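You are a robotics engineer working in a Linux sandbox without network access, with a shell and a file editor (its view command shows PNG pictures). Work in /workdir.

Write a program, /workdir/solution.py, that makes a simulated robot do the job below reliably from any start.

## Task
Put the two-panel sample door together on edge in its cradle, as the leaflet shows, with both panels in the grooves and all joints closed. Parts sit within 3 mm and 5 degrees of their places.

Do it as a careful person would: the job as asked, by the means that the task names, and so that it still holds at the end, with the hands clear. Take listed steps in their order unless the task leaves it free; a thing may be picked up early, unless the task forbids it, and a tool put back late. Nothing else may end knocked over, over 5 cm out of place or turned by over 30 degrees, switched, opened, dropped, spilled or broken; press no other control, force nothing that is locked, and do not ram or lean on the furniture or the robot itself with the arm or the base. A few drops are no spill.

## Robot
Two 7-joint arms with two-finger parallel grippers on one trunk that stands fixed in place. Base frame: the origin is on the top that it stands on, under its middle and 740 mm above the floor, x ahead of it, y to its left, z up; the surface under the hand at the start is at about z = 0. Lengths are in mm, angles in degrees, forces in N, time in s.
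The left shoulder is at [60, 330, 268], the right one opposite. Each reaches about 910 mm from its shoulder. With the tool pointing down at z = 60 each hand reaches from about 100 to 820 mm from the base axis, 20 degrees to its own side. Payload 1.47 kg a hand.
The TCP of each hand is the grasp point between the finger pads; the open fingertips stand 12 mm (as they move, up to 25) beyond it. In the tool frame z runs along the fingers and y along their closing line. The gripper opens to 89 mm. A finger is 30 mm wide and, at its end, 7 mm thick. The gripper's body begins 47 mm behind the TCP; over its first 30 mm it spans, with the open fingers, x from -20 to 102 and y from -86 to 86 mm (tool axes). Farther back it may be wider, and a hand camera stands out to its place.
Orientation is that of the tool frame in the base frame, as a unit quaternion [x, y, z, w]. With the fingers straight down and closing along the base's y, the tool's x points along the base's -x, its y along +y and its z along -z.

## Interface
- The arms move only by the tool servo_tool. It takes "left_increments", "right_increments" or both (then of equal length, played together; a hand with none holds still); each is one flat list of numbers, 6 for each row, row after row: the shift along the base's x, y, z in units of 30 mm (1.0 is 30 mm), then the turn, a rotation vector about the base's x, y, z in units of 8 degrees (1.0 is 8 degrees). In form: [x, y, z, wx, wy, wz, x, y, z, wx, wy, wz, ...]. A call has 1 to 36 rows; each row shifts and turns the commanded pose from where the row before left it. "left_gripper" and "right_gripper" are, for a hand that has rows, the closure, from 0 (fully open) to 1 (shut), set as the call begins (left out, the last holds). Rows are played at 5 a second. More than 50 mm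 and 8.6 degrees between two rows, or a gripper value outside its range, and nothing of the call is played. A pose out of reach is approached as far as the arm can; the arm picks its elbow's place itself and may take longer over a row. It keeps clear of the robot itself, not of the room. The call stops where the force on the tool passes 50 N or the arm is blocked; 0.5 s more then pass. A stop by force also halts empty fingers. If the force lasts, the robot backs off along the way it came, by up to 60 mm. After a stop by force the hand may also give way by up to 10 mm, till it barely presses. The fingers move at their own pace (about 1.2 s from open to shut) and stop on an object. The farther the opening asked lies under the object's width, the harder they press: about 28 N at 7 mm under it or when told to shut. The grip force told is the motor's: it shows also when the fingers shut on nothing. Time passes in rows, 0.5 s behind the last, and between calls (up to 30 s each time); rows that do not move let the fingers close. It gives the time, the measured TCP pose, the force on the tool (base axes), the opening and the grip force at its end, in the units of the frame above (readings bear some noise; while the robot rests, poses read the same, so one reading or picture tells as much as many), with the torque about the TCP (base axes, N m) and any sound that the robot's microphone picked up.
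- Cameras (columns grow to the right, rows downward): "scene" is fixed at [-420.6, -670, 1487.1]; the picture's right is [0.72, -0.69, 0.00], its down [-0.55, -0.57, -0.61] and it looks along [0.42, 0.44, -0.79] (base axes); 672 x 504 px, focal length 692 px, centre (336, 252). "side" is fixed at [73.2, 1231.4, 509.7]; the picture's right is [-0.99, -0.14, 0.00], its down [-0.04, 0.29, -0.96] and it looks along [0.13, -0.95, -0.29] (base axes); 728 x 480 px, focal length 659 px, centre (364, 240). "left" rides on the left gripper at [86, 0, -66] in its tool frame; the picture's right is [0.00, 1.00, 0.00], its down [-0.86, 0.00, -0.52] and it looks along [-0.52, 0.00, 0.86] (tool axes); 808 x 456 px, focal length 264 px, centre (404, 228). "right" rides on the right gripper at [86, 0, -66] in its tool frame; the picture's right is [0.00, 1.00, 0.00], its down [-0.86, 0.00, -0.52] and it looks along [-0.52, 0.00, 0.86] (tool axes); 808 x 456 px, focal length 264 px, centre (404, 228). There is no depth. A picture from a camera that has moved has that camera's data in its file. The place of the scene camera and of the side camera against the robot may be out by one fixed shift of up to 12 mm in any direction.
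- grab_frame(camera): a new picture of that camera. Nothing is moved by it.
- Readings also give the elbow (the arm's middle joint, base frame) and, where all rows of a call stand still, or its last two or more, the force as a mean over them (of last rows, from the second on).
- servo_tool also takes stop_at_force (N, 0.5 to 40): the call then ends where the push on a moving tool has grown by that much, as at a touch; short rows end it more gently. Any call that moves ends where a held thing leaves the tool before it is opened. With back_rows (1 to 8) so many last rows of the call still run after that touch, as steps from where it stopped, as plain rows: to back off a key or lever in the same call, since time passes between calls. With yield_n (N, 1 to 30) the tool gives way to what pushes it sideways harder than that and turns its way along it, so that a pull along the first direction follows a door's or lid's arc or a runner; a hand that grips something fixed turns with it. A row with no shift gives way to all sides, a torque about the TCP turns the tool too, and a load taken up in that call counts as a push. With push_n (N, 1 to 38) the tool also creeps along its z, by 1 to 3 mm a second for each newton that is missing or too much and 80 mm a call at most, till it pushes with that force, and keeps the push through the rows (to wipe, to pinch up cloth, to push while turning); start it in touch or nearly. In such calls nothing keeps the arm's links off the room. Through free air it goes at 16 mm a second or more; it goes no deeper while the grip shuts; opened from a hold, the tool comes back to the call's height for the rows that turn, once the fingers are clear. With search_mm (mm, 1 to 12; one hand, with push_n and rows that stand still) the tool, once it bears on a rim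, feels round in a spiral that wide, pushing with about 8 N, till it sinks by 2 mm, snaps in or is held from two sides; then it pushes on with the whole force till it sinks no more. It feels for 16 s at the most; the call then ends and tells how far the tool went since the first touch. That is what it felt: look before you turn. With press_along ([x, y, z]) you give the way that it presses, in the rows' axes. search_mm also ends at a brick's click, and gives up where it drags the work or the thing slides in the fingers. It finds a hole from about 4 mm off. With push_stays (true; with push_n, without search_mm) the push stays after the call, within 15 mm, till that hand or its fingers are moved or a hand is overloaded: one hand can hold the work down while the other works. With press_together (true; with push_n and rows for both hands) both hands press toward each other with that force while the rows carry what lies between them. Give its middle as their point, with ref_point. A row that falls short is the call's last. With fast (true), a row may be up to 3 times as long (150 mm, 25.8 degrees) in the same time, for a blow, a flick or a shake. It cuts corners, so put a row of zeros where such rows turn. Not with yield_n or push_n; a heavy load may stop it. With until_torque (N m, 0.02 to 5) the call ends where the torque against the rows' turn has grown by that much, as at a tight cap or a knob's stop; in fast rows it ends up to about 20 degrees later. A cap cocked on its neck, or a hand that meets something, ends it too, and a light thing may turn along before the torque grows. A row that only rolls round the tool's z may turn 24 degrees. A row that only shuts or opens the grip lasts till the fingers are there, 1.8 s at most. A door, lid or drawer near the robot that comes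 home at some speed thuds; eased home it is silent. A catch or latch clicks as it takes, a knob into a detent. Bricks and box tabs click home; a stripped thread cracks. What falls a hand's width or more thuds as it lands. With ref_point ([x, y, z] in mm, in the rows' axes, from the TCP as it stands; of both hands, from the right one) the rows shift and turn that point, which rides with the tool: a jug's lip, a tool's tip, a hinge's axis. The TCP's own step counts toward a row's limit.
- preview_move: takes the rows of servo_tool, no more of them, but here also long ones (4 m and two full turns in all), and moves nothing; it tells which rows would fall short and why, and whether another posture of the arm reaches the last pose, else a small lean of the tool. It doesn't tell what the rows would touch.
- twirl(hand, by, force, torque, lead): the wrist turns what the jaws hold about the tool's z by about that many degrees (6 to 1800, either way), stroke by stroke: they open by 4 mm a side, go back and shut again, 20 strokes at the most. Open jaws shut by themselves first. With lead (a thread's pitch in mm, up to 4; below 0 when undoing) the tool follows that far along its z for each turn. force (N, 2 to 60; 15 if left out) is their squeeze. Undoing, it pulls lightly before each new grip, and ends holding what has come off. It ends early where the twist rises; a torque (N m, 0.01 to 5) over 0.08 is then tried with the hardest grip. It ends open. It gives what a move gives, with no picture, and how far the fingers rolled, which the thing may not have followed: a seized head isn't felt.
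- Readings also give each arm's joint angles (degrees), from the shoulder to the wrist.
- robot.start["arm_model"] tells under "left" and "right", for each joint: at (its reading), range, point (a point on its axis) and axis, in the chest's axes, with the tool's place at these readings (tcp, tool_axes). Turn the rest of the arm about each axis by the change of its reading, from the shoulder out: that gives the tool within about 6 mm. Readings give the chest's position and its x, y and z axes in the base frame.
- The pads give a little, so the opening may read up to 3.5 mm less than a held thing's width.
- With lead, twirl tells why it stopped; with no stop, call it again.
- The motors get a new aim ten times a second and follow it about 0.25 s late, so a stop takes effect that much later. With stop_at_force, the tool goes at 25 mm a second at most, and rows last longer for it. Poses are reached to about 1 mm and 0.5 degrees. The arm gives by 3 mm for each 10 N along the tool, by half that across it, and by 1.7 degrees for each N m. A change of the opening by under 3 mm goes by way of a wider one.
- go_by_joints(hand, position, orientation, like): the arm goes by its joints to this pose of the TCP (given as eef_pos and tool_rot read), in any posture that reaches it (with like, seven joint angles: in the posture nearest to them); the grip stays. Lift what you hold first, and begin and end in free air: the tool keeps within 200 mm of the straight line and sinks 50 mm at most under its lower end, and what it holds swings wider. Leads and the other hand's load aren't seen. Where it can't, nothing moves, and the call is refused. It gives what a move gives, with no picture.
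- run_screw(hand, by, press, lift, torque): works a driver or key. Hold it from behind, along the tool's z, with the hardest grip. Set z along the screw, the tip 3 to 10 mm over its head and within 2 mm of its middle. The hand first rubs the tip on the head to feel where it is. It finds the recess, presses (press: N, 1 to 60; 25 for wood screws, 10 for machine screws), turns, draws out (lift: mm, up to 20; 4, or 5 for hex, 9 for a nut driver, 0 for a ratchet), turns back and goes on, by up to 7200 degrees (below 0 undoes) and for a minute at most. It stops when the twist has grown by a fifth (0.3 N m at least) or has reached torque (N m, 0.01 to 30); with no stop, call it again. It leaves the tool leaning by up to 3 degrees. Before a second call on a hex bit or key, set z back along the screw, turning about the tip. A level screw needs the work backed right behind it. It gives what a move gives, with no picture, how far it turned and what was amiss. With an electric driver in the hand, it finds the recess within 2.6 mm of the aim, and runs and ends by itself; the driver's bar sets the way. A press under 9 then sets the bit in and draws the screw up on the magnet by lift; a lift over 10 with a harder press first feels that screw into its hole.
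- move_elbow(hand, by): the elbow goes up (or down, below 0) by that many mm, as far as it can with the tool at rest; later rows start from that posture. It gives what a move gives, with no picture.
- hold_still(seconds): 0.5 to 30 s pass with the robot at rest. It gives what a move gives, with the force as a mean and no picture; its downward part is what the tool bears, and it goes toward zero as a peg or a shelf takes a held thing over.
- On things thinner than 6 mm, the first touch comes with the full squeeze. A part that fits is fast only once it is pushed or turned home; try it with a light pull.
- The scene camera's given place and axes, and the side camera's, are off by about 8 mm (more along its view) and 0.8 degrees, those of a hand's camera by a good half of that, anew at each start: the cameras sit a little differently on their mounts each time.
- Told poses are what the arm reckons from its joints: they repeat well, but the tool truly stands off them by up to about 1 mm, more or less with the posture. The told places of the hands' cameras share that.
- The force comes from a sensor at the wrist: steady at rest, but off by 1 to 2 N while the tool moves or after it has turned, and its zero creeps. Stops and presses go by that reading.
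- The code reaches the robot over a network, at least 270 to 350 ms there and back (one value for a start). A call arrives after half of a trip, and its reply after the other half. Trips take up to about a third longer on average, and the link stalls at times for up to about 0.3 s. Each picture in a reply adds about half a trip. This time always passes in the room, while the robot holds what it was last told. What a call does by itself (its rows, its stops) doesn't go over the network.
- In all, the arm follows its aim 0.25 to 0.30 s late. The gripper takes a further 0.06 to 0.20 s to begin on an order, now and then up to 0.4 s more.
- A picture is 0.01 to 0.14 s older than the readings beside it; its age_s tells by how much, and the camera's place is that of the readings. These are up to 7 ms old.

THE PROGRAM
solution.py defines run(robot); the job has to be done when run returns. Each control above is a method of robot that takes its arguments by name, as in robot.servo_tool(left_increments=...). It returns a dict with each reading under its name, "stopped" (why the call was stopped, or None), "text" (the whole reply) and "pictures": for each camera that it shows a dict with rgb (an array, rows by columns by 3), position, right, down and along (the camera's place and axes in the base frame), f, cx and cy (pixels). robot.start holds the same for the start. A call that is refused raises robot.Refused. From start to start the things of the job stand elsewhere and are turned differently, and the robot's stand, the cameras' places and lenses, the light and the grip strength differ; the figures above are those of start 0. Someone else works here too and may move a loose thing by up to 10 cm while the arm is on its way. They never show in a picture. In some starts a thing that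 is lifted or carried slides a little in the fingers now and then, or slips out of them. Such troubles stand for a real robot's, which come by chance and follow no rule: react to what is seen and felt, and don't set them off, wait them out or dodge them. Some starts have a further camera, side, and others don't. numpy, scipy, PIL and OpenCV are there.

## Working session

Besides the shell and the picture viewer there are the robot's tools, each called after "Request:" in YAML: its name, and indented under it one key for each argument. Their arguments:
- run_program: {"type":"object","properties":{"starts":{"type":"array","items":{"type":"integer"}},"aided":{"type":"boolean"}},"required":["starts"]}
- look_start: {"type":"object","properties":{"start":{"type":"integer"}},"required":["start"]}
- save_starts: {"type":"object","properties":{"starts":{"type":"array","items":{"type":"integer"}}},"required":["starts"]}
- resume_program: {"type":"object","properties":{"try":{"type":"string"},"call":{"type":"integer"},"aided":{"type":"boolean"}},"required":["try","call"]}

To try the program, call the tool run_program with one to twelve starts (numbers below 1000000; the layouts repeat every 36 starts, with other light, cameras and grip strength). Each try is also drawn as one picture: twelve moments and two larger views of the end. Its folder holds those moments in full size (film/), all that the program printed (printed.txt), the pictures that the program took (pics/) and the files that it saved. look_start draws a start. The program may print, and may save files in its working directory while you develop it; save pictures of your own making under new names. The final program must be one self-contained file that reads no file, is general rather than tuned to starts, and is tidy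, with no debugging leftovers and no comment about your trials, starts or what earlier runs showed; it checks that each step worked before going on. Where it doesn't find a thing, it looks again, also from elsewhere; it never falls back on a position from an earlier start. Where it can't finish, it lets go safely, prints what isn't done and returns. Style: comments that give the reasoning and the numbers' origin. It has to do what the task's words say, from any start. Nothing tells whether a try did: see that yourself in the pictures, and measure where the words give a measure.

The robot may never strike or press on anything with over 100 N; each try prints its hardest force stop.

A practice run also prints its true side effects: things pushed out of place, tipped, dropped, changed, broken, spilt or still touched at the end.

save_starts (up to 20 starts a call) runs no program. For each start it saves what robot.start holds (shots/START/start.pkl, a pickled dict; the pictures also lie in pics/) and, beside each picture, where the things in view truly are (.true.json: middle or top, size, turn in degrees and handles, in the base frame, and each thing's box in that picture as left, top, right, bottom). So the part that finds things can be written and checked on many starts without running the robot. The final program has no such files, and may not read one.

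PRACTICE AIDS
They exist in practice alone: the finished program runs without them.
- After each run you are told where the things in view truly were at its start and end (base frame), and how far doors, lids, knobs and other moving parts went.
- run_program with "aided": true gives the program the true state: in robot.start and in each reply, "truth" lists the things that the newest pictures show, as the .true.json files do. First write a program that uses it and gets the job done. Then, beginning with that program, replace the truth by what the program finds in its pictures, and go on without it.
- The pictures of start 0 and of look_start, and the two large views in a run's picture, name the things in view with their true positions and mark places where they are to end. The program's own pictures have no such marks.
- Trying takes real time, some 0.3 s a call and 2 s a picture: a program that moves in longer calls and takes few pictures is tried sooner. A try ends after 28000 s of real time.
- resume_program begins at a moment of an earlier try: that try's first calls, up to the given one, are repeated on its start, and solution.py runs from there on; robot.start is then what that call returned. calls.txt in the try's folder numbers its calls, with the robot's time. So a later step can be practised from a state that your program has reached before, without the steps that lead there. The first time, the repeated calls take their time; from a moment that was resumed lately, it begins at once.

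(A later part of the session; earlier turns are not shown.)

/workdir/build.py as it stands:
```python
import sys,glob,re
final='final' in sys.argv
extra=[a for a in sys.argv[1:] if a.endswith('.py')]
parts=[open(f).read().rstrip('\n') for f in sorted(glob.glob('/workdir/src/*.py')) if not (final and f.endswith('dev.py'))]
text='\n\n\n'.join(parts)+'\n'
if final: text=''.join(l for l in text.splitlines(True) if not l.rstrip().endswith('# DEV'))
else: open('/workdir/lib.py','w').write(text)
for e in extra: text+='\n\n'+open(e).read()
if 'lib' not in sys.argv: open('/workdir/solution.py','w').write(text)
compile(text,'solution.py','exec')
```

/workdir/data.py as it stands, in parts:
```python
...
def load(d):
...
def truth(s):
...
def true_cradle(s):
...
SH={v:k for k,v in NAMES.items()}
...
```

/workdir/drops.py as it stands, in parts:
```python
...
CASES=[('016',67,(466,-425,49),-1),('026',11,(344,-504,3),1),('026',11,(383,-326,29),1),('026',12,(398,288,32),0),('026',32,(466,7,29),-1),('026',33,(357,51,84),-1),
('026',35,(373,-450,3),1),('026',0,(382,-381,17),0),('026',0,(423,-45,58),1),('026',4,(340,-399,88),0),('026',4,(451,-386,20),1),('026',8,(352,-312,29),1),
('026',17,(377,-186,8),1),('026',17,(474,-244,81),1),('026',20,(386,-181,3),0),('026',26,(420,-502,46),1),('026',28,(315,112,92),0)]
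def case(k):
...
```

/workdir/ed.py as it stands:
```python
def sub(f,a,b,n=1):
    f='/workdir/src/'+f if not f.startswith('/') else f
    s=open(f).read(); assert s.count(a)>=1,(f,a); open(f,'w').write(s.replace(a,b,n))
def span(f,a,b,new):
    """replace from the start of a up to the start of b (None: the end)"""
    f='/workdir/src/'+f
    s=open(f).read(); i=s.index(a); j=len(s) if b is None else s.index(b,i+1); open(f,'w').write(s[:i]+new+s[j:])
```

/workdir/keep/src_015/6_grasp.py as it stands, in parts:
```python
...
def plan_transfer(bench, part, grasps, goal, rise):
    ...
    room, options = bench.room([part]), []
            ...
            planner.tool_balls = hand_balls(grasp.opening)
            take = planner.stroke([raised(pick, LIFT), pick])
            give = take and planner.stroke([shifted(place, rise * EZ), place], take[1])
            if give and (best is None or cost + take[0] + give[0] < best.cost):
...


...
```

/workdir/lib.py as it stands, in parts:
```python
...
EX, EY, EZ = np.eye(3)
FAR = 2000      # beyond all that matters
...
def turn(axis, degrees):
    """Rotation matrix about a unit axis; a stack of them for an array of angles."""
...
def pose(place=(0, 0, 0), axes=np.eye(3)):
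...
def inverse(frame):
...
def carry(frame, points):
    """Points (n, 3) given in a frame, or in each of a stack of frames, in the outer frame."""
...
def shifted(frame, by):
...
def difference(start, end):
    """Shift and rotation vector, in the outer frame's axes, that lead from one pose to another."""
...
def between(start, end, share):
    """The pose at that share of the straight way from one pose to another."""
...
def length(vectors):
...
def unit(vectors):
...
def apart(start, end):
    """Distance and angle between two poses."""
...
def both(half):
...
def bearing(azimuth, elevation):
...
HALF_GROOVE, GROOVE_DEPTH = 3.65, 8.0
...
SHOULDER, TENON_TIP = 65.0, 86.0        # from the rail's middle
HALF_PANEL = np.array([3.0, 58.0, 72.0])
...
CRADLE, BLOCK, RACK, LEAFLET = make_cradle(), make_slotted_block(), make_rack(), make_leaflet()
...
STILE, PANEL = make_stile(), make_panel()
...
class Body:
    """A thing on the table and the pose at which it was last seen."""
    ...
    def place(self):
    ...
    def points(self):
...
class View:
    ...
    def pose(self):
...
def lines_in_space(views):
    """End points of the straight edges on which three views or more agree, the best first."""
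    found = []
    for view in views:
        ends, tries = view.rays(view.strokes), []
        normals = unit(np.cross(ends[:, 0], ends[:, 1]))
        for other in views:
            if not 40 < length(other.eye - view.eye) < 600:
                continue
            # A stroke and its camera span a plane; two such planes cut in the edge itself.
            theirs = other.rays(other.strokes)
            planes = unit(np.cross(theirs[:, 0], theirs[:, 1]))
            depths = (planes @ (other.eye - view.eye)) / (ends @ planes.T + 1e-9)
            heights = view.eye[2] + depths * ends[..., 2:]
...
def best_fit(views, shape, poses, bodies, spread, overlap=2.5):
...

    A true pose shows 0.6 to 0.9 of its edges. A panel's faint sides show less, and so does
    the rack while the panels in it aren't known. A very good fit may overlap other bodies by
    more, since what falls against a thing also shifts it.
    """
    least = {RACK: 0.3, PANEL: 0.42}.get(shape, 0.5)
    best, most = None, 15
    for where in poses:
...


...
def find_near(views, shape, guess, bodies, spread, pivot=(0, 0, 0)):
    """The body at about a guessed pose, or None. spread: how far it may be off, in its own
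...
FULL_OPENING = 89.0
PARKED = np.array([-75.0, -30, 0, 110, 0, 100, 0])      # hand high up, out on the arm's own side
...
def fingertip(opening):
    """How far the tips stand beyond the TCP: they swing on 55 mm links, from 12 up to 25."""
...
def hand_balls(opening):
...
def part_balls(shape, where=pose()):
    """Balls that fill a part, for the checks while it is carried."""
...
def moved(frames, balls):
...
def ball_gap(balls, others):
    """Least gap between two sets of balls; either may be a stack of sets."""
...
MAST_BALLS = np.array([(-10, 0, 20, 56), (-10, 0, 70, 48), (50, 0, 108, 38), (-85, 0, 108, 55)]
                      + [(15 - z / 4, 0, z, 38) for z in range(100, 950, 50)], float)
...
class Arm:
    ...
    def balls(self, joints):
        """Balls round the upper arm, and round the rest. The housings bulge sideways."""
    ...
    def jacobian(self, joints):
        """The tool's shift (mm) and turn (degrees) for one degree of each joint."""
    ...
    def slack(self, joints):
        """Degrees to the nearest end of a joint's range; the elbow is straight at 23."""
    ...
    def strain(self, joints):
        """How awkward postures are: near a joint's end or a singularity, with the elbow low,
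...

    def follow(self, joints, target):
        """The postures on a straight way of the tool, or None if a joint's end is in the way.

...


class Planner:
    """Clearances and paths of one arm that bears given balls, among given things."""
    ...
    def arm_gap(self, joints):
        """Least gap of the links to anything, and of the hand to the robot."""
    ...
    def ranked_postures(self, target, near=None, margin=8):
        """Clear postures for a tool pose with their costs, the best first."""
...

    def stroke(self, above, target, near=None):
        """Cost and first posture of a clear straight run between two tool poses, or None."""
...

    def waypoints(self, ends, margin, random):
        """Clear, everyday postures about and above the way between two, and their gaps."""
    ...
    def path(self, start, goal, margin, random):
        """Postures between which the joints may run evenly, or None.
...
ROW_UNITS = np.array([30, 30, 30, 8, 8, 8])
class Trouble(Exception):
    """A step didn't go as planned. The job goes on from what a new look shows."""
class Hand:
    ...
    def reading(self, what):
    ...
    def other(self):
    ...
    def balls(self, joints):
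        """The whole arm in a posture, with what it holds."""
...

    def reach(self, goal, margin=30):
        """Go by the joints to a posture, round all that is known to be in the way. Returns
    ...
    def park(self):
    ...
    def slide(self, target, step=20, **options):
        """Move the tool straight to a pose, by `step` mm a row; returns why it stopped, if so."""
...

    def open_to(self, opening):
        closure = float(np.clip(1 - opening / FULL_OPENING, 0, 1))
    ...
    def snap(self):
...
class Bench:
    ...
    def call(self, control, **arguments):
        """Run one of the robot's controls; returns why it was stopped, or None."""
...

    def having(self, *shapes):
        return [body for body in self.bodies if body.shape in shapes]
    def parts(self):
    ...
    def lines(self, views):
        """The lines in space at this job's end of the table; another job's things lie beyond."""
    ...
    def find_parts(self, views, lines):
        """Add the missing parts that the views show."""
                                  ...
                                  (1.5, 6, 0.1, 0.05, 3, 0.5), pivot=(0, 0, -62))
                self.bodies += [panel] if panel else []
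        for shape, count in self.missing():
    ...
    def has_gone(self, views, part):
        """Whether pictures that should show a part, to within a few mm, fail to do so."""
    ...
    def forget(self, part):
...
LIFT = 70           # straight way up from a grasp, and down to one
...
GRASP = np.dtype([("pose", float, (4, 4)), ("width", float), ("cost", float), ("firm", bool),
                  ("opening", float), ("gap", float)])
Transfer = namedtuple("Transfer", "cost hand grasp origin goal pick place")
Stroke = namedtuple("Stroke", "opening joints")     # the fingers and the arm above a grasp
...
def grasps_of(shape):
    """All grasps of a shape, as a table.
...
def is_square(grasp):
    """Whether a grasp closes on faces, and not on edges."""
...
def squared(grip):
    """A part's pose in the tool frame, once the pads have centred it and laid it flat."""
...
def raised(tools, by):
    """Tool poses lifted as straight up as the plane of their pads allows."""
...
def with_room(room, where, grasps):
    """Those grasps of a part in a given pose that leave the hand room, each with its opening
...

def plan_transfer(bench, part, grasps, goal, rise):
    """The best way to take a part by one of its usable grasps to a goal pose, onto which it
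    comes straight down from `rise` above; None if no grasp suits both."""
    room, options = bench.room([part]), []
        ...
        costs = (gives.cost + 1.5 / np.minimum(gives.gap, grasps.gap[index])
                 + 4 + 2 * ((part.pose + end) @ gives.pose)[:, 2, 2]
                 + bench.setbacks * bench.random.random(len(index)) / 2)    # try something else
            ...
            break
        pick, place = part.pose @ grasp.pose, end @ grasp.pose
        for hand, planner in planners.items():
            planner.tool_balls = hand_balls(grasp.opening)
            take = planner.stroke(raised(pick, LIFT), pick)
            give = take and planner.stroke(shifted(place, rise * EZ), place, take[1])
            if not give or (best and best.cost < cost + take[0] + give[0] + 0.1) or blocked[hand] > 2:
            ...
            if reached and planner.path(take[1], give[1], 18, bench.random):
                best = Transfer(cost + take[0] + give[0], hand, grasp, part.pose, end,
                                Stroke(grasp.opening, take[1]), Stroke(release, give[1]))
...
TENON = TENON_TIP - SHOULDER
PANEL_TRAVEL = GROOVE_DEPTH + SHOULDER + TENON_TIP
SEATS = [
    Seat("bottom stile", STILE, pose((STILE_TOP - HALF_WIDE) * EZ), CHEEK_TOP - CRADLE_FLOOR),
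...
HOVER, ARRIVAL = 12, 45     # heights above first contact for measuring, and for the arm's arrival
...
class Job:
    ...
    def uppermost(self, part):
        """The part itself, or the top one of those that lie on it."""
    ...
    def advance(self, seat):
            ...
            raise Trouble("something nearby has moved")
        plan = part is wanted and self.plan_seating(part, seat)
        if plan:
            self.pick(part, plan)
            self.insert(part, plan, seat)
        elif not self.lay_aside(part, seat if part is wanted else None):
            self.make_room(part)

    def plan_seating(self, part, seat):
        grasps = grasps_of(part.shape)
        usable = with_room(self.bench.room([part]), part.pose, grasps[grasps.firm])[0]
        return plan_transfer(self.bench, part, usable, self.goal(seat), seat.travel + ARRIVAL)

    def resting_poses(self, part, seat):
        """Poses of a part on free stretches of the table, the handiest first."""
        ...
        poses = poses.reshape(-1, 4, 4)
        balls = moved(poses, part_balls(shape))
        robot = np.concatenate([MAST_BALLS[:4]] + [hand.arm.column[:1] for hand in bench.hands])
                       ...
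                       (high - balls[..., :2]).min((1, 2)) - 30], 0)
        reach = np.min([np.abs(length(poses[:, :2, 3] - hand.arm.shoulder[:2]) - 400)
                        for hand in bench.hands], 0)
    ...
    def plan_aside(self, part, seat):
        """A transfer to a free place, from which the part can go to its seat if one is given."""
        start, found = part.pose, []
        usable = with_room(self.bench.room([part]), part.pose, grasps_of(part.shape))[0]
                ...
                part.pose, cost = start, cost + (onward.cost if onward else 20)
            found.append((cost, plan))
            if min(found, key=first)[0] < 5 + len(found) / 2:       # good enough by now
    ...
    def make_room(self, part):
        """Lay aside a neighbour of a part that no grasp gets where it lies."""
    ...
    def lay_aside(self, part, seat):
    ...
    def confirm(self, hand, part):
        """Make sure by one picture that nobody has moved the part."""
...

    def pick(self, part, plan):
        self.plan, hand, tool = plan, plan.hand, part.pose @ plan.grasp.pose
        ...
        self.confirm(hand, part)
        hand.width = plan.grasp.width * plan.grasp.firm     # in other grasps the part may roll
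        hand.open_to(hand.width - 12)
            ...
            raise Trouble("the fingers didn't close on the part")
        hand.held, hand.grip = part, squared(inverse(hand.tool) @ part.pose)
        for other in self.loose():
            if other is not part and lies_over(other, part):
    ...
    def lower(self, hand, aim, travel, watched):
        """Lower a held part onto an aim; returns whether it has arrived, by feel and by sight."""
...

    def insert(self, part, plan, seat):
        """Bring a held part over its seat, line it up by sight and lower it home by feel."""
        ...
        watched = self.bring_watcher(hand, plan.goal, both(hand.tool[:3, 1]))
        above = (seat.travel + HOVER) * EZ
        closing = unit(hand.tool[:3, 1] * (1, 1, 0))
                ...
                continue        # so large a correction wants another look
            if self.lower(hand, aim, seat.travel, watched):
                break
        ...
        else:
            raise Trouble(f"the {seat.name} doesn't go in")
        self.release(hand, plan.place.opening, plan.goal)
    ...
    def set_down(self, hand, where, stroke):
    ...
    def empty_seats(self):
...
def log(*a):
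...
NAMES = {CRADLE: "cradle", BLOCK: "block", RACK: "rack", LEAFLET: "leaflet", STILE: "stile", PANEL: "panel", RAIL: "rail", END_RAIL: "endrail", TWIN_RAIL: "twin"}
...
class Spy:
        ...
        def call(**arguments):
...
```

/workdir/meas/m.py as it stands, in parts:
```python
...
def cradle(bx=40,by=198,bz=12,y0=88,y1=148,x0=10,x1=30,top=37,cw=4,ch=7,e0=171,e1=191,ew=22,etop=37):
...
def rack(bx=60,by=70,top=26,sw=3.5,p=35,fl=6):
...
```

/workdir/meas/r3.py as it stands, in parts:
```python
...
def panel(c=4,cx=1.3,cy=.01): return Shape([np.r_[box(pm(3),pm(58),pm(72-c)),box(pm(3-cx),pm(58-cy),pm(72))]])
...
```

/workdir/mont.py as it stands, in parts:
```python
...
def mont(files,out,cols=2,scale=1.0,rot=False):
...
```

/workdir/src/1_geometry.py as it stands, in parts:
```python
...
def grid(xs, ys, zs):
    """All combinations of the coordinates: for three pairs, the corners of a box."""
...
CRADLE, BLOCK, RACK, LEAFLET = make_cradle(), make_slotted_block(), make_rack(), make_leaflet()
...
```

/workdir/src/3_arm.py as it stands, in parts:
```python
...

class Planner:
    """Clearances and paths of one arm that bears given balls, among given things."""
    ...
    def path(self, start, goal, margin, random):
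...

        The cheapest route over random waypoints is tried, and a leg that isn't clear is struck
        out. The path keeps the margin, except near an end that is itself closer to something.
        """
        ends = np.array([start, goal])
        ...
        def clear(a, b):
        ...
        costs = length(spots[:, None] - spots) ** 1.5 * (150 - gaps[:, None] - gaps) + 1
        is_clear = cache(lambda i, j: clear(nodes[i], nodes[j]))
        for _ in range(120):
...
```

```bash
cd /workdir && git mv 2>/dev/null; mv src/7_job.py src/8_job.py && cat > src/7_fallen.py <<'E'
# ----------------------------------------------------------------------------------------------
# A fallen panel is wider than the grip opens, and too thin for a finger to get under it. So the
# fingertips drag it to the side of a fixture, and one finger then tips it up against that.
# A footprint is the level frame on the table under a panel, with x along its long edges.
# ----------------------------------------------------------------------------------------------

FLAT = pose(HALF_PANEL[0] * EZ, turn(EY, 90))       # a lying panel, in its footprint
FOOT = np.array([-HALF_PANEL[2], 0, 2])             # the middle of the edge that it tips about
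TIPPED = pose(FOOT + 2 * EX, turn(EY, 30)) @ pose(HALF_PANEL[2] * EZ)
DRAG_OPENING = 70   # the fingertips then stand 16 inside the long edges
RUB = 8             # half a stroke of the rubbing that goes with a drag
STANDOFF = 16       # from the fixture, while the panel is being turned square to it

Drag = namedtuple("Drag", "hand joints tool start end")


def tipping_pose(tilt, reach, lean, yaw, spin):
    """The open hand with a corner of one fingertip at `reach` from the foot, `tilt` above the
    table. It leans away from the foot, and by `spin` along the panel's edge."""
    axes = turn(EY, lean) @ -np.c_[EY, EX, EZ] @ turn(EZ, yaw) @ turn(EY, spin)
    corner = np.array([15, -FULL_OPENING / 2, fingertip(FULL_OPENING)])
    return pose(FOOT + reach * bearing(0, tilt), axes) @ pose(-corner)


# The finger comes down behind the free edge, presses on it and lifts it by friction. By a tilt of
# 25 degrees the edge has ridden onto the pad, which can then slide on under the panel.
TIPPING = np.array([tipping_pose(*stage) for stage in [
    (0, 154, 5, 8, 0), (0, 144, 5, 8, 0), (14, 144, 5, 8, 25), (25, 144, 10, -3, 25),
    (32, 141, 30, 0, 25), (41, 134, 30, 0, 0)]])
# The same by the other corner, and by the other finger.
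TIPPINGS = np.array([np.diag([1, side, 1, 1]) @ TIPPING @ np.diag([side * finger, finger, 1, 1])
                     for side in both(-1) for finger in both(-1)])


def footprint(panel):
    normal = panel.pose[:3, 0] * np.copysign(1, panel.pose[2, 0])
    along = Rotation.align_vectors(EZ, normal)[0].apply(panel.pose[:3, 2])
    return pose(panel.place * (1, 1, 0), np.c_[along, np.cross(EZ, along), EZ])


def is_flat(panel):
    return panel.points()[:, 2].max() < 2 * HALF_PANEL[0] + 4


def facing_like(footprints, other):
    """The footprints, or their half turns, whichever are turned less against another."""
    opposed = footprints[..., :3, 0] @ other[:3, 0] < 0
    return footprints @ pose(axes=turn(EZ, 180 * opposed))


def drag_cost(footprints, other):
    """A degree of turning takes as long as 3 mm of the way."""
    angle = np.degrees(np.arccos(np.abs(footprints[..., :3, 0] @ other[:3, 0]).clip(0, 1)))
    return length(footprints[..., :3, 3] - other[:3, 3]) + 3 * angle


def docks_near(bench, place):
    """Footprints with the foot against a fixture's side, of which 35 to each hand back it."""
    docks = []
    for fixture in bench.having(CRADLE, BLOCK, RACK):       # not the leaflet, which stands loose
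        for side in pose(axes=turn(EZ, range(0, 360, 90))):
            out, along, _ = np.abs(fixture.shape.high @ side[:3, :3])
            abreast = carry(inverse(fixture.pose @ side), place[None])[0, 1]
            docks += [fixture.pose @ side @ pose((out - FOOT[0], y, 0)) for y in
                      np.unique((abreast + np.arange(-900, 901, 30)).clip(*both(along - 35)))]
    return np.array(docks)


def plan_tipping(bench, panel, dock, goal, rise):
    """A transfer that begins with tipping the panel up at a dock, or None."""
    room = bench.room([panel])
    for tools in dock @ TIPPINGS:
        way = np.r_[raised(tools[:1], LIFT), tools]
        if room.gap(moved(way, hand_balls(FULL_OPENING)), table=-FAR).min() < 5:
            continue
        grasp = inverse(dock @ TIPPED) @ tools[-1], 2 * HALF_PANEL[0], 0, True, FULL_OPENING, 10
        plan = plan_transfer(bench, panel, dock @ TIPPED, np.rec.array([grasp], GRASP), goal, rise)
        joints = plan and plan.hand.approach(way, FULL_OPENING, panel)
        if joints is not None:
            return plan._replace(pick=Stroke(FULL_OPENING, joints), tipping=tools)
    return None


def plan_drag(bench, panel, end):
    """The way to drag a panel straight to a footprint with both fingertips on it, or None."""
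    start, normal = footprint(panel), panel.pose[:3, 0]
    end, level = facing_like(end, start), start[:3, 1]
    if abs(normal[2]) < 0.997:
        level = unit(np.cross(EZ, normal))
    # On a slope the fingers touch with their uphill edges, 15 from their middles.
    height = (HALF_PANEL[0] + 15 * length(normal[:2])) / max(abs(normal[2]), 0.3)
    room = bench.room([panel])
    for yaw in (0, 180, 90, 270)[:4 if is_flat(panel) else 2]:
        tool = pose(panel.place + (height + fingertip(DRAG_OPENING)) * EZ,
                    turn(EZ, yaw) @ np.c_[np.cross(EZ, level), level, -EZ])
        grip = inverse(start) @ tool
        way = np.array([raised(tool, LIFT)] + [between(start, end, share) @ grip
                                               for share in np.linspace(0, 1, 12)])
        if room.gap(moved(way, hand_balls(DRAG_OPENING)), table=-FAR).min() > 3:
            for hand in sorted(bench.hands, key=lambda h: length(h.arm.shoulder - panel.place)):
                joints = hand.approach(way, DRAG_OPENING, panel)
                if joints is not None:
                    return Drag(hand, joints, tool, start, end)
    return None


def plan_retrieval(bench, panel, goal, rise):
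    """The next step in getting a fallen panel to a goal: a Drag, a Transfer or None."""
    here, flat, room = footprint(panel), is_flat(panel), bench.room([panel])
    outline = np.pad(PANEL.probes[::6], ((0, 0), (0, 1)))

    def least_gap(start, end, lying=FLAT):
        end = facing_like(end, start)
        way = [between(start, end, share) @ lying for share in np.linspace(0, 1, 15)]
        return room.gap(moved(np.array(way), outline), table=-FAR).min()

    docks = docks_near(bench, panel.place)
    docks = docks[bench.free_room(panel, docks @ pose(STANDOFF * EX) @ FLAT) > RUB]
    tipping = cache(lambda i: plan_tipping(bench, panel, docks[i], goal, rise))
    for i in np.argsort(drag_cost(docks, here))[:2 * flat]:
        off = np.abs(difference(pose(), inverse(docks[i]) @ facing_like(here, docks[i])))[[0, 1, 5]]
        if (off < (2.5, 7, 1.5)).all() and tipping(i):
            return tipping(i)
        if (off < (STANDOFF + 8, 15, 7)).all() and tipping(i):
            # Rubbed along the fixture, with the fingers going on by a little, it comes flush.
            if drag := plan_drag(bench, panel, docks[i] @ pose(-6 * EX)):
                return drag
    # Routes to the docks: straight, or by way of one free place. Where the panel lies on
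    # something, it first goes a short way, for there's no telling how it will come down.
    random, fronts = bench.random, docks @ pose(STANDOFF * EX)
    stops = here @ pose(random.normal(0, 110, (500, 3)) * (1, 1, 0),
                        turn(EZ, random.normal(0, 10 + 30 * flat, 500)))
    stops = np.r_[fronts, stops[bench.free_room(panel, stops @ FLAT) > RUB]]
    costs = (drag_cost(stops, here) * (1 if flat else 4)
             + np.reshape([drag_cost(stops, front) for front in fronts], (-1, len(stops))))
    lying = inverse(here) @ panel.pose
    needed = min(least_gap(here, here, lying), RUB * flat) - 2
    is_clear = cache(lambda j: least_gap(here, stops[j], lying) > needed)
    drag = cache(lambda j: plan_drag(bench, panel, stops[j]))
    costs[:, len(fronts):] += 60
    for i, j in zip(*np.unravel_index(np.argsort(costs, None), costs.shape)):
        if is_clear(j) and least_gap(stops[j], fronts[i]) > RUB and tipping(i) and drag(j):
            return drag(j)
    return None


def drag_panel(panel, plan):
    """Press on a panel and take it along. Friction lets the pads shift it but not twist it,
    unless it is sliding anyway: so they rub it to and fro as they go."""
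    hand, start, end = plan.hand, plan.start, plan.end
    if not hand.slide(shifted(plan.tool, -12 * EZ), 4, stop_at_force=3):
        raise Trouble("the fingers don't meet the fallen panel")
    rows, grip = 6 * max(4, int(drag_cost(start, end) / 20)), inverse(start) @ plan.tool
    stop = hand.press([between(start, end, row / rows) @ pose(RUB * np.sin(row * np.pi / 3) * EY)
                       @ grip for row in [0, 0, *range(rows + 1)]], 4, -EZ, stop_at_force=12)
    if stop:
        raise Trouble("the fallen panel is caught on something")
    hand.slide(raised(hand.aim, LIFT), 12)
    if not is_flat(panel):
        hand.bench.unsure.append(end[:3, 3])
    panel.pose = end @ FLAT
    others = [body for body in hand.bench.bodies if body is not panel]
    seen = find_near([hand.snap()], PANEL, panel.pose, others, (0.1, 8, 8, 10, 0.1, 0.1))
    log("  dragged", difference(start, end), "off", seen and difference(panel.pose, seen.pose))  # DEV
    if seen:
        panel.pose, hand.bench.unsure = seen.pose, []
    else:
        hand.bench.forget(panel)


def tip_up(hand, tools):
    """From behind a docked panel's edge, tip it up till it stands between the open fingers."""
    inward = unit(tools[1, :3, 3] - tools[0, :3, 3])
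    hand.slide(shifted(tools[1], 10 * inward), 2, stop_at_force=5)
    hand.press([tools[1]] * 8, 7, inward)
    for start, end, slope in zip(tools[1:], tools[2:], (0.12, 0.35)):     # toward the foot
        hand.press([between(start, end, share) for share in np.linspace(0, 1, 15)],
                   7, unit(inward - slope * EZ))
    if any(hand.slide(tool, 3, stop_at_force=15) for tool in tools[4:]):
        raise Trouble("the finger didn't get under the fallen panel")
E
python3 - <<'E'
from ed import *
sub('2_vision.py','''    A true pose shows 0.6 to 0.9 of its edges. A panel's faint sides show less, and so does
    the rack while the panels in it aren't known. A very good fit may overlap other bodies by
    more, since what falls against a thing also shifts it.
    """
    least = {RACK: 0.3, PANEL: 0.42}.get(shape, 0.5)
''','''    A true pose shows 0.6 to 0.9 of its edges; the rack shows less while the panels in it
    aren't known. A very good fit may overlap other bodies by more, since what falls against a
    thing also shifts it.
    """
    least = 0.3 if shape is RACK else 0.5
''')
sub('5_bench.py','self.bodies += [panel] if panel else []','self.bodies += [panel] if panel and panel.share > 0.58 else []')
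span('3_arm.py','    def stroke(self','    def waypoints','''    def stroke(self, tools, near=None):
        """Cost and first posture of a clear run straight from tool pose to tool pose, or None."""
        tried = []
        for cost, joints in self.ranked_postures(tools[-1], near):
            if any(np.abs(joints - other).max() < 15 for other in tried):
                continue
            tried.append(joints)
            way = self.arm.follow(joints, *tools[-2::-1])
            gap = 0 if way is None else self.arm_gap(way).min()
            if gap > 8:
                return cost + self.arm.strain(way[-1]) / 2 + max(0, 35 - gap) / 15, way[-1]
            if len(tried) == 4:
                break
        return None

''')
span('3_arm.py','    def follow(self','class Planner','''    def follow(self, joints, *targets):
        """The postures on the tool's straight ways to one target after another, or None if a
        joint's end is in the way.

        The least joint motion is taken at each step, as the robot's own servo does.
        """
        way = [joints]
        for start, target in zip([self.tool(joints), *targets], targets):
            steps = int(max(np.divide(apart(start, target), (15, 5)))) + 1
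            for share in np.r_[np.arange(1, steps + 1) / steps, 1]:
                wanted = difference(self.tool(way[-1]), between(start, target, share))
                change = np.linalg.pinv(self.jacobian(way[-1])) @ wanted
                way.append(way[-1] + change)
                if np.abs(change).max() > 20 or self.slack(way[-1]) < 4:
                    return None
        return np.array(way)


''')
sub('4_robot.py','''    def reach(self, goal, margin=30):''','''    def approach(self, tools, opening, part):
        """The posture, within reach of the parked arm, from which the tool can run through some
        poses at a part; None if there is none."""
        planner = self.planner([PARKED], [part])
        planner.tool_balls = hand_balls(opening)
        stroke = planner.stroke(tools)
        if stroke and planner.path(PARKED, stroke[1], 18, self.bench.random):
            return stroke[1]
        return None

    def reach(self, goal, margin=30):''')
sub('4_robot.py','''    def open_to(self, opening):''','''    def press(self, tools, force, direction, **options):
        """Play the steps between some tool poses while the tool keeps pushing in a direction;
        returns why it stopped, if so."""
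        rows = np.array([difference(*pair) for pair in zip(tools, tools[1:])]) / ROW_UNITS
        for some in np.array_split(rows, (len(rows) + 35) // 36):
            stop = self.bench.call("servo_tool", push_n=force, press_along=direction.tolist(),
                                   **{f"{self.name}_increments": some.ravel().tolist()}, **options)
            log("    press", self.name, (some.sum(0) * ROW_UNITS).round(1), "left", difference(self.tool, tools[-1]).round(1), "F", self.reading("wrist_force"), stop or "")  # DEV
            self.aim = self.tool
            if stop:
                return stop
        return None

    def open_to(self, opening):''')
sub('5_bench.py','''    def having(self, *shapes):''','''    def free_room(self, part, poses):
        """For poses of a part on the table, its least gap to other things, to a rim of 30 along
        the table's edge, and to one of 60 round the robot's feet."""
        balls, (low, high) = moved(poses, part_balls(part.shape)), self.extent
        robot = np.concatenate([MAST_BALLS[:4]] + [hand.arm.column[:1] for hand in self.hands])
        return np.min([self.room([part]).gap(balls, table=-FAR), ball_gap(balls, robot) - 60,
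                       (balls[..., :2] - low).min((1, 2)) - 30,
                       (high - balls[..., :2]).min((1, 2)) - 30], 0)

    def having(self, *shapes):''')
sub('6_grasp.py','Transfer = namedtuple("Transfer", "cost hand grasp origin goal pick place")','Transfer = namedtuple("Transfer", "cost hand grasp origin goal pick place tipping", defaults=[()])')
sub('6_grasp.py','''def plan_transfer(bench, part, grasps, goal, rise):
    """The best way to take a part by one of its usable grasps to a goal pose, onto which it
    comes straight down from `rise` above; None if no grasp suits both."""''','''def plan_transfer(bench, part, origin, grasps, goal, rise):
    """The best way to take a part by one of its usable grasps from one pose to another, onto
    which it comes straight down from `rise` above; None if no grasp suits both."""''')
sub('6_grasp.py','((part.pose + end) @ gives.pose)','((origin + end) @ gives.pose)')
sub('6_grasp.py','pick, place = part.pose @ grasp.pose, end @ grasp.pose','pick, place = origin @ grasp.pose, end @ grasp.pose')
sub('6_grasp.py','planner.stroke(raised(pick, LIFT), pick)','planner.stroke([raised(pick, LIFT), pick])')
sub('6_grasp.py','planner.stroke(shifted(place, rise * EZ), place, take[1])','planner.stroke([shifted(place, rise * EZ), place], take[1])')
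sub('6_grasp.py','hand, grasp, part.pose, end,','hand, grasp, origin, end,')
J='8_job.py'
sub(J,'''        plan = part is wanted and self.plan_seating(part, seat)
        if plan:
            self.pick(part, plan)
            self.insert(part, plan, seat)
        elif not self.lay_aside(part, seat if part is wanted else None):
            self.make_room(part)

    def plan_seating(self, part, seat):
        grasps = grasps_of(part.shape)
        usable = with_room(self.bench.room([part]), part.pose, grasps[grasps.firm])[0]
        return plan_transfer(self.bench, part, usable, self.goal(seat), seat.travel + ARRIVAL)
''','''        seat = seat if part is wanted else None
        plan = seat and self.plan_seating(part, part.pose, seat)
        if plan:
            self.pick(part, plan)
            self.insert(part, plan, seat.travel)
        elif not (self.lay_aside(part, seat) or part.shape is PANEL and self.retrieve(part, seat)):
            self.make_room(part)

    def plan_seating(self, part, origin, seat):
        grasps = grasps_of(part.shape)
        usable = with_room(self.bench.room([part]), origin, grasps[grasps.firm])[0]
        return plan_transfer(self.bench, part, origin, usable, self.goal(seat), seat.travel + ARRIVAL)

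    def retrieve(self, panel, seat):
        """Do the next thing toward getting a fallen panel into a seat, or else into the rack.
        Returns whether there was anything to do."""
        goals = [(self.goal(seat), seat.travel)] if seat else []
        for goal, travel in goals + [(slot, RACK_TRAVEL) for slot in self.resting_poses(panel, seat)]:
            plan = plan_retrieval(self.bench, panel, goal, travel + ARRIVAL)
            if isinstance(plan, Drag):
                self.come_over(plan.hand, Stroke(DRAG_OPENING, plan.joints), panel)
                drag_panel(panel, plan)
            elif plan:
                self.pick(panel, plan)
                self.insert(panel, plan, travel)
            if plan:
                return True
        return False
''')
span(J,'        balls = moved(poses, part_balls(shape))','        reach = np.min','        gaps = bench.free_room(part, poses)\n')
span(J,'        start, found = part.pose, []','            found.append((cost, plan))','''        found = []
        usable = with_room(self.bench.room([part]), part.pose, grasps_of(part.shape))[0]
        for where in self.resting_poses(part, seat)[:40]:
            plan = plan_transfer(self.bench, part, part.pose, usable, where, LIFT)
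            if not plan:
                continue
            cost = plan.cost
            if seat and is_square(plan.grasp.pose):
                onward = self.plan_seating(part, plan.goal, seat)
                cost += onward.cost if onward else 20
''')
sub(J,'''            self.pick(part, plan)
            self.set_down(plan.hand, plan.goal, plan.place)
        return plan
''','''            self.pick(part, plan)
            if part.shape is PANEL:
                self.insert(part, plan, RACK_TRAVEL)
            else:
                self.set_down(plan.hand, plan.goal, plan.place)
        return plan
''')
span(J,'    def pick(self','        hand.width = plan','''    def come_over(self, hand, stroke, part):
        hand.other.park()
        hand.open_to(stroke.opening)
        hand.travel(stroke.joints)
        self.confirm(hand, part)

    def pick(self, part, plan):
        self.plan, hand = plan, plan.hand
        tool = [*plan.tipping, plan.origin @ plan.grasp.pose][0]
        log("  pick", hand.name, "cost", plan.cost, "tcp", plan.grasp.pose[:3, 3], "z", plan.grasp.pose[:3, 2], "width", plan.grasp.width, "to", plan.goal[:3, 3].round(), plan.pick.opening, plan.place.opening)  # DEV
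        self.come_over(hand, plan.pick, part)
        if hand.slide(tool, 5, stop_at_force=8) and apart(hand.tool, tool)[0] > 3:
            raise Trouble("the fingers met something on their way down")
        self.confirm(hand, part)
        if len(plan.tipping):
            tip_up(hand, plan.tipping)
''')
sub(J,'squared(inverse(hand.tool) @ part.pose)\n        for other','squared(inverse(hand.tool) @ plan.origin)\n        for other')
sub(J,'def insert(self, part, plan, seat):','def insert(self, part, plan, travel):')
sub(J,'above = (seat.travel + HOVER) * EZ','above = (travel + HOVER) * EZ')
sub(J,'self.lower(hand, aim, seat.travel, watched)','self.lower(hand, aim, travel, watched)')
sub(J,'''Trouble(f"the {seat.name} doesn't go in")''','''Trouble("a part doesn't go in")''')
sub(J,'PANEL_TRAVEL = GROOVE_DEPTH + SHOULDER + TENON_TIP\n','PANEL_TRAVEL, RACK_TRAVEL = GROOVE_DEPTH + SHOULDER + TENON_TIP, 20\n')
E
cat > t13.py <<'E'
"""planning for the recorded drops: drags are taken to work"""
from drops import *
import lib
from multiprocessing import Pool
def state(k):
    job,V,more,c=case(k); b=job.bench; f=f'meas/dropb{k}.pkl'
    if not os.path.exists(f):
        for p in b.parts():
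            if b.has_gone(V,p): b.forget(p)
        b.find_parts(V,b.lines(V)); pickle.dump([(NAMES[x.shape],x.pose) for x in b.bodies],open(f,'wb'))
    b.bodies=[Body(SH[n],p) for n,p in pickle.load(open(f,'rb'))]; b.cradle=b.bodies[0]
    return job,min(b.having(PANEL),key=lambda p:length(p.place-c))
def one(k):
    lib.log=lambda *a:None
    job,p=state(k); b=job.bench; seat=[s for s in job.empty_seats() if s.shape is PANEL][0]; t=time.time()
    o=f'{k} {p.place.round()} tilt{np.degrees(np.arccos(abs(p.pose[2,0]))):.0f} up{job.uppermost(p) is p:d}:'
    for _ in range(6):
        if job.plan_seating(p,p.pose,seat): o+=' seat'; break
        if job.plan_aside(p,seat): o+=' rack'; break
        pl=plan_retrieval(b,p,job.goal(seat),seat.travel+ARRIVAL)
        if not pl: o+=' NONE'; break
        if isinstance(pl,Drag):
            o+=f' {pl.hand.name[0]}{difference(pl.start,pl.end)[[0,1,5]].round()}'
            p.pose=pl.end@FLAT
            if b.free_room(p,p.pose[None])[0]<-5:
                p.pose=max((pl.end@pose(s*6*EX)@FLAT for s in (1,-1)),key=lambda q:b.free_room(p,q[None])[0])
        else: o+=f' TIP{pl.hand.name[0]}{p.place.round()}'; break
    return o+f' {time.time()-t:.0f}s'
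if __name__=='__main__':
    with Pool(2) as p:
        for r in p.imap(one,[int(a) for a in sys.argv[1:]] or range(len(CASES))): print(' '.join(r.split()),flush=True)
E
python3 build.py lib; timeout 550 python3 t13.py
```

```text
0 [ 465. -425. 49.] tilt55 up1: NONE 0s
1 [ 343. -503. 5.] tilt0 up1: NONE 0s
2 [ 382. -326. 30.] tilt0 up1: NONE 0s
3 [382. 286. 53.] tilt44 up1: seat 1s
4 [467. 8. 30.] tilt28 up1: NONE 0s
5 [358. 51. 87.] tilt60 up1: NONE 2s
6 [ 372. -449. 4.] tilt1 up1: NONE 0s
7 [ 382. -382. 18.] tilt14 up1: NONE 0s
8 [423. -46. 59.] tilt90 up1: seat 2s
9 [ 339. -398. 89.] tilt76 up1: seat 1s
10 [ 450. -386. 20.] tilt15 up1: r[ 0. 300. 2.] r[-22. -0. -0.] TIPr[434. -86. 3.] 3s
11 [ 352. -312. 29.] tilt0 up1: NONE 0s
12 [ 377. -186. 8.] tilt4 up1: NONE 0s
13 [ 377. -186. 8.] tilt4 up1: NONE 0s
14 [ 386. -179. 3.] tilt1 up1: NONE 0s
15 [ 418. -501. 48.] tilt53 up1: NONE 0s
16 [315. 112. 94.] tilt65 up1: rack 2s
```

```bash
cd /workdir && cat > t14.py <<'E'
from t13 import *
def plot(b,extra=()):
    c=b.cradle.place; im=np.full((230,330,3),255,np.uint8)
    def px(p): return np.c_[(c[1]+660-p[:,1])/4,(c[0]+450-p[:,0])/4].round().astype(np.int32)
    def poly(P,col,fill=True):
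        h=cv2.convexHull(px(P))
        cv2.fillConvexPoly(im,h,col) if fill else cv2.polylines(im,[h],True,col)
    poly(grid(*b.extent.T,[0]),(200,210,240))
    for x in b.bodies:
        for f,l,h in x.shape.boxes: poly(carry(x.pose@f,grid(*zip(l,h))),(255,0,0) if x.shape is PANEL else (150,110,60) if x.shape is not LEAFLET else (120,120,120))
    for q in [MAST_BALLS[0],*[h.arm.column[0] for h in b.hands]]: cv2.circle(im,tuple(px(q[None])[0].tolist()),int(q[3]/4),(0,0,0),-1)
    for p,col in extra: poly(carry(p@FLAT,PANEL.corners),col,False)
    return im
if __name__=='__main__':
  lib.log=lambda *a:None
  ims=[]
  for k in map(int,sys.argv[1:]):
    job,p=state(k); b=job.bench; seat=[s for s in job.empty_seats() if s.shape is PANEL][0]
    D=docks_near(b,p.place); n=len(D); D=D[b.free_room(p,D@pose(STANDOFF*EX)@FLAT)>RUB]
    ok=[bool(plan_tipping(b,p,d,job.goal(seat),seat.travel+ARRIVAL)) for d in D]
    print(k,n,len(D),sum(ok),bool(plan_drag(b,p,footprint(p))))
    ims.append(plot(b,[(d,(0,160,0) if o else (255,0,255)) for d,o in zip(D,ok)]))
  mont(ims,'v/a.png',3,1.3)
E
python3 t14.py 0 1 2 4 5 6 7 12 14
```

```text
0 59 22 18 True
1 61 19 16 True
2 59 20 18 True
4 59 13 10 True
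5 59 19 16 True
6 59 16 14 True
7 59 16 14 True
12 61 14 14 True
14 61 13 13 True
```

View /workdir/v/a.png

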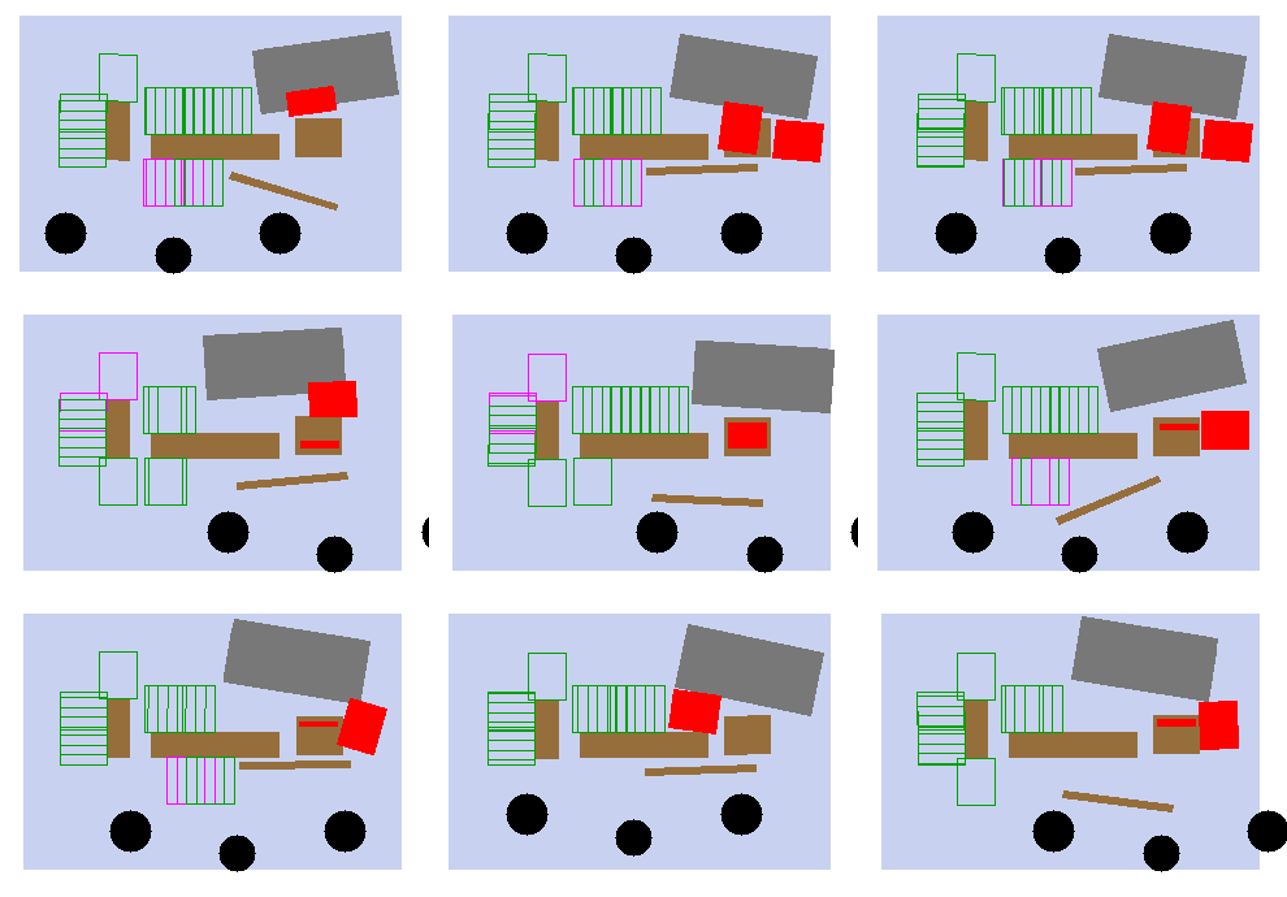

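```bash
cd /workdir && python3 - <<'E'
from ed import *
span('3_arm.py','        is_clear = cache(lambda i, j',None,'''        route = clear_route(costs, lambda i, j: clear(nodes[i], nodes[j]), 120)
        if route is None:
            return None
        self.arm.beaten += list(nodes[route[1:-1]])
        return list(nodes[route])
''')
sub('3_arm.py','''        The cheapest route over random waypoints is tried, and a leg that isn't clear is struck
        out. The path keeps the margin, except near an end that is itself closer to something.
''','''        The path keeps the margin, except near an end that is itself closer to something.
''')
sub('3_arm.py','class Planner:','''def clear_route(costs, is_clear, tries):
    """The nodes of a route from node 0 to node 1, without needless stops, or None.

    Checking a leg takes time, so only the cheapest route's are checked; those that aren't clear
    are struck out, and so on.
    """
    is_clear = cache(is_clear)
    for _ in range(tries):
        onward, route = dijkstra(costs, indices=1, return_predecessors=True)[1], [0]
        while onward[route[-1]] >= 0:
            route.append(onward[route[-1]])
        blocked = [(i, j) for i, j in zip(route, route[1:]) if not is_clear(i, j)]
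        if not blocked:
            break
        for i, j in blocked:
            costs[i, j] = costs[j, i] = np.inf
    if blocked or route[-1] != 1:
        return None
    short = [0]
    while short[-1] != 1:
        short.append(next(j for j in route[::-1] if is_clear(short[-1], j)))
    return short


class Planner:''')
span('5_bench.py','    def free_room','    def having','''    def free_room(self, part, poses, rim=0):
        """For poses of a part on the table, its least gap to other things, to a rim along the
        table's edge and to a wider one round the robot's feet."""
        balls, (low, high) = moved(poses, part_balls(part.shape)), self.extent
        robot = np.concatenate([MAST_BALLS[:4]] + [hand.arm.column[:1] for hand in self.hands])
        inside = np.minimum(balls[..., :2] - low, high - balls[..., :2]).min((1, 2))
        return np.min([self.room([part]).gap(balls, table=-FAR), inside - rim,
                       ball_gap(balls, robot) - rim - 30], 0)

''')
sub('8_job.py','bench.free_room(part, poses)','bench.free_room(part, poses, 30)')
span('7_fallen.py','def plan_retrieval','def drag_panel','''def plan_route(bench, panel, ends, is_usable):
    """The first drag on a route to the nearest usable one of some footprints, or None."""
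    here, flat, room, random = footprint(panel), is_flat(panel), bench.room([panel]), bench.random
    stops = here @ pose(random.normal(0, 140, (900, 3)) * (1, 1, 0),
                        turn(EZ, random.normal(0, 40, 900) * random.integers(0, 2, 900)))
    nodes = np.r_[[here, here], ends, stops[bench.free_room(panel, stops @ FLAT) > RUB][:150]]
    costs = np.array([drag_cost(nodes, node) for node in nodes]) + 40
    # Node 1 stands for having arrived: it is one step from each end, and from nowhere else.
    costs[1] = costs[:, 1] = np.r_[np.inf, np.inf, [1] * len(ends), [np.inf] * 150][:len(nodes)]
    if not flat:    # there's no telling how it will come down, so look again soon
        costs[0] = costs[:, 0] = 4 * costs[0]
    outline = np.pad(PANEL.probes[::5], ((0, 0), (0, 1)))

    def is_clear(i, j):
        if j == 1:
            return np.isfinite(costs[i, j]) and is_usable(i - 2)
        lying, end = FLAT if i else inverse(here) @ panel.pose, facing_like(nodes[j], nodes[i])
        way = np.array([between(nodes[i], end, share) @ lying for share in np.linspace(0, 1, 15)])
        gaps = room.gap(moved(way, outline), table=-FAR)
        if i:
            return gaps.min() > RUB
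        return gaps.min() > min(gaps[0], RUB * flat) - 3 and plan_drag(bench, panel, end)

    route = clear_route(costs, is_clear, 1500)
    return route and plan_drag(bench, panel, nodes[route[1]])


def plan_retrieval(bench, panel, goal, rise):
    """The next step in getting a fallen panel to a goal: a Drag, a Transfer or None."""
    here, docks = footprint(panel), docks_near(bench, panel.place)
    docks = docks[bench.free_room(panel, docks @ pose(STANDOFF * EX) @ FLAT) > RUB]
    tipping = cache(lambda i: plan_tipping(bench, panel, docks[i], goal, rise))
    for i in np.argsort(drag_cost(docks, here))[:2 * is_flat(panel)]:
        off = np.abs(difference(pose(), inverse(docks[i]) @ facing_like(here, docks[i])))[[0, 1, 5]]
        if (off < (2.5, 7, 1.5)).all() and tipping(i):
            return tipping(i)
        if (off < (STANDOFF + 8, 15, 7)).all() and tipping(i):
            # Rubbed along the fixture, with the fingers going on by a little, it comes flush.
            if drag := plan_drag(bench, panel, docks[i] @ pose(-6 * EX)):
                return drag
    return plan_route(bench, panel, docks @ pose(STANDOFF * EX), tipping)


''')
E
python3 build.py lib; timeout 550 python3 t13.py
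```

```text
0 [ 465. -425. 49.] tilt55 up1: NONE 39s
1 [ 343. -503. 5.] tilt0 up1: NONE 33s
2 [ 382. -326. 30.] tilt0 up1: NONE 23s
3 [382. 286. 53.] tilt44 up1: seat 1s
4 [467. 8. 30.] tilt28 up1: NONE 5s
5 [358. 51. 87.] tilt60 up1: NONE 9s
6 [ 372. -449. 4.] tilt1 up1: NONE 20s
7 [ 382. -382. 18.] tilt14 up1: NONE 15s
8 [423. -46. 59.] tilt90 up1: seat 2s
9 [ 339. -398. 89.] tilt76 up1: seat 1s
10 [ 450. -386. 20.] tilt15 up1: r[ 0. 300. 2.] r[-22. -0. -0.] TIPr[434. -86. 3.] 3s
11 [ 352. -312. 29.] tilt0 up1: NONE 20s
12 [ 377. -186. 8.] tilt4 up1: r[ 26. 150. 5.] l[ 27. 25. -58.] r[-29. -0. -29.] r[-22. -0. 0.] TIPl[385. -11. 3.] 7s
13 [ 377. -186. 8.] tilt4 up1: r[ 26. 150. 5.] l[ 27. 25. -58.] r[-29. -0. -29.] r[-22. -0. 0.] TIPl[385. -11. 3.] 7s
14 [ 386. -179. 3.] tilt1 up1: NONE 19s
15 [ 418. -501. 48.] tilt53 up1: NONE 10s
16 [315. 112. 94.] tilt65 up1: rack 2s
```

```bash
cd /workdir && cat > t15.py <<'E'
from t14 import *
lib.log=lambda *a:None
for k in map(int,sys.argv[1:]):
    job,p=state(k); b=job.bench; seat=[s for s in job.empty_seats() if s.shape is PANEL][0]
    D=docks_near(b,p.place); D=D[D[:,1,3]<b.cradle.place[1]-450]
    print(k,(b.extent[0]-b.cradle.place[:2]).round())
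    for d in D:
        way=[np.r_[raised(t[:1],LIFT),t] for t in d@TIPPINGS]
        print('  ',d[:2,3].round(),b.free_room(p,(d@pose(STANDOFF*EX)@FLAT)[None]).round(),[b.room([p]).gap(moved(w,hand_balls(89)),table=-FAR).round().astype(int).tolist() for w in way[:3:2]],bool(plan_tipping(b,p,d,job.goal(seat),seat.travel+ARRIVAL)))
E
python3 t15.py 0 6 14
python3 - <<'E'
from data import *
import collections
o=collections.defaultdict(list)
for s in range(36):
    c=true_cradle(s)
    for t in truth(s):
        if t['centre'][1]-c[1]<-560: o[t['name']].append(np.r_[t['centre']-c,t.get('size',[0,0,0])])
for k,v in o.items(): v=np.array(v); print(k,len(v),v[v[:,1].argmax()].round())
mont([np.array(Image.open(glob.glob(f'shots/{s}/pics/*scene.png')[0]).convert('RGB')) for s in (10,12)],'v/a.png',2,1)
E
```

```text
0 [-380. -570.]
   [ 332. -592.] [14.] [[23, -6, 4, 17, 42, 42, 60], [23, -6, 4, 17, 42, 42, 60]] False
   [ 345. -592.] [14.] [[23, -6, 4, 17, 42, 42, 60], [23, -6, 4, 17, 42, 42, 60]] False
   [ 375. -592.] [14.] [[23, -6, 4, 17, 42, 42, 60], [23, -6, 4, 17, 42, 42, 60]] False
   [ 378. -592.] [14.] [[23, -6, 4, 17, 42, 42, 60], [23, -6, 4, 17, 42, 42, 60]] False
6 [-380. -570.]
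   [ 331. -441.] [14.] [[23, -6, 4, 18, 13, 40, 27], [23, -6, 4, 18, 42, 42, 49]] False
   [ 342. -441.] [14.] [[23, -6, 4, 18, 13, 37, 24], [23, -6, 4, 18, 42, 42, 40]] False
   [ 372. -441.] [14.] [[23, -6, 4, 18, 29, 40, 24], [23, -6, 4, 18, 36, 42, 24]] False
   [ 377. -441.] [14.] [[23, -6, 4, 18, 32, 41, 24], [23, -6, 4, 18, 32, 42, 24]] False
14 [-380. -570.]
   [ 332. -192.] [14.] [[23, -6, 4, 17, 29, 42, 46], [23, -6, 4, 17, 42, 42, 60]] False
   [ 356. -192.] [14.] [[23, -6, 4, 17, 21, 42, 34], [23, -6, 4, 17, 42, 42, 50]] False
   [ 378. -192.] [14.] [[23, -6, 4, 17, 26, 42, 33], [23, -6, 4, 17, 42, 42, 36]] False
drilled jig plate 2 [  -1. -745.   16.  260.   58.   12.]
```

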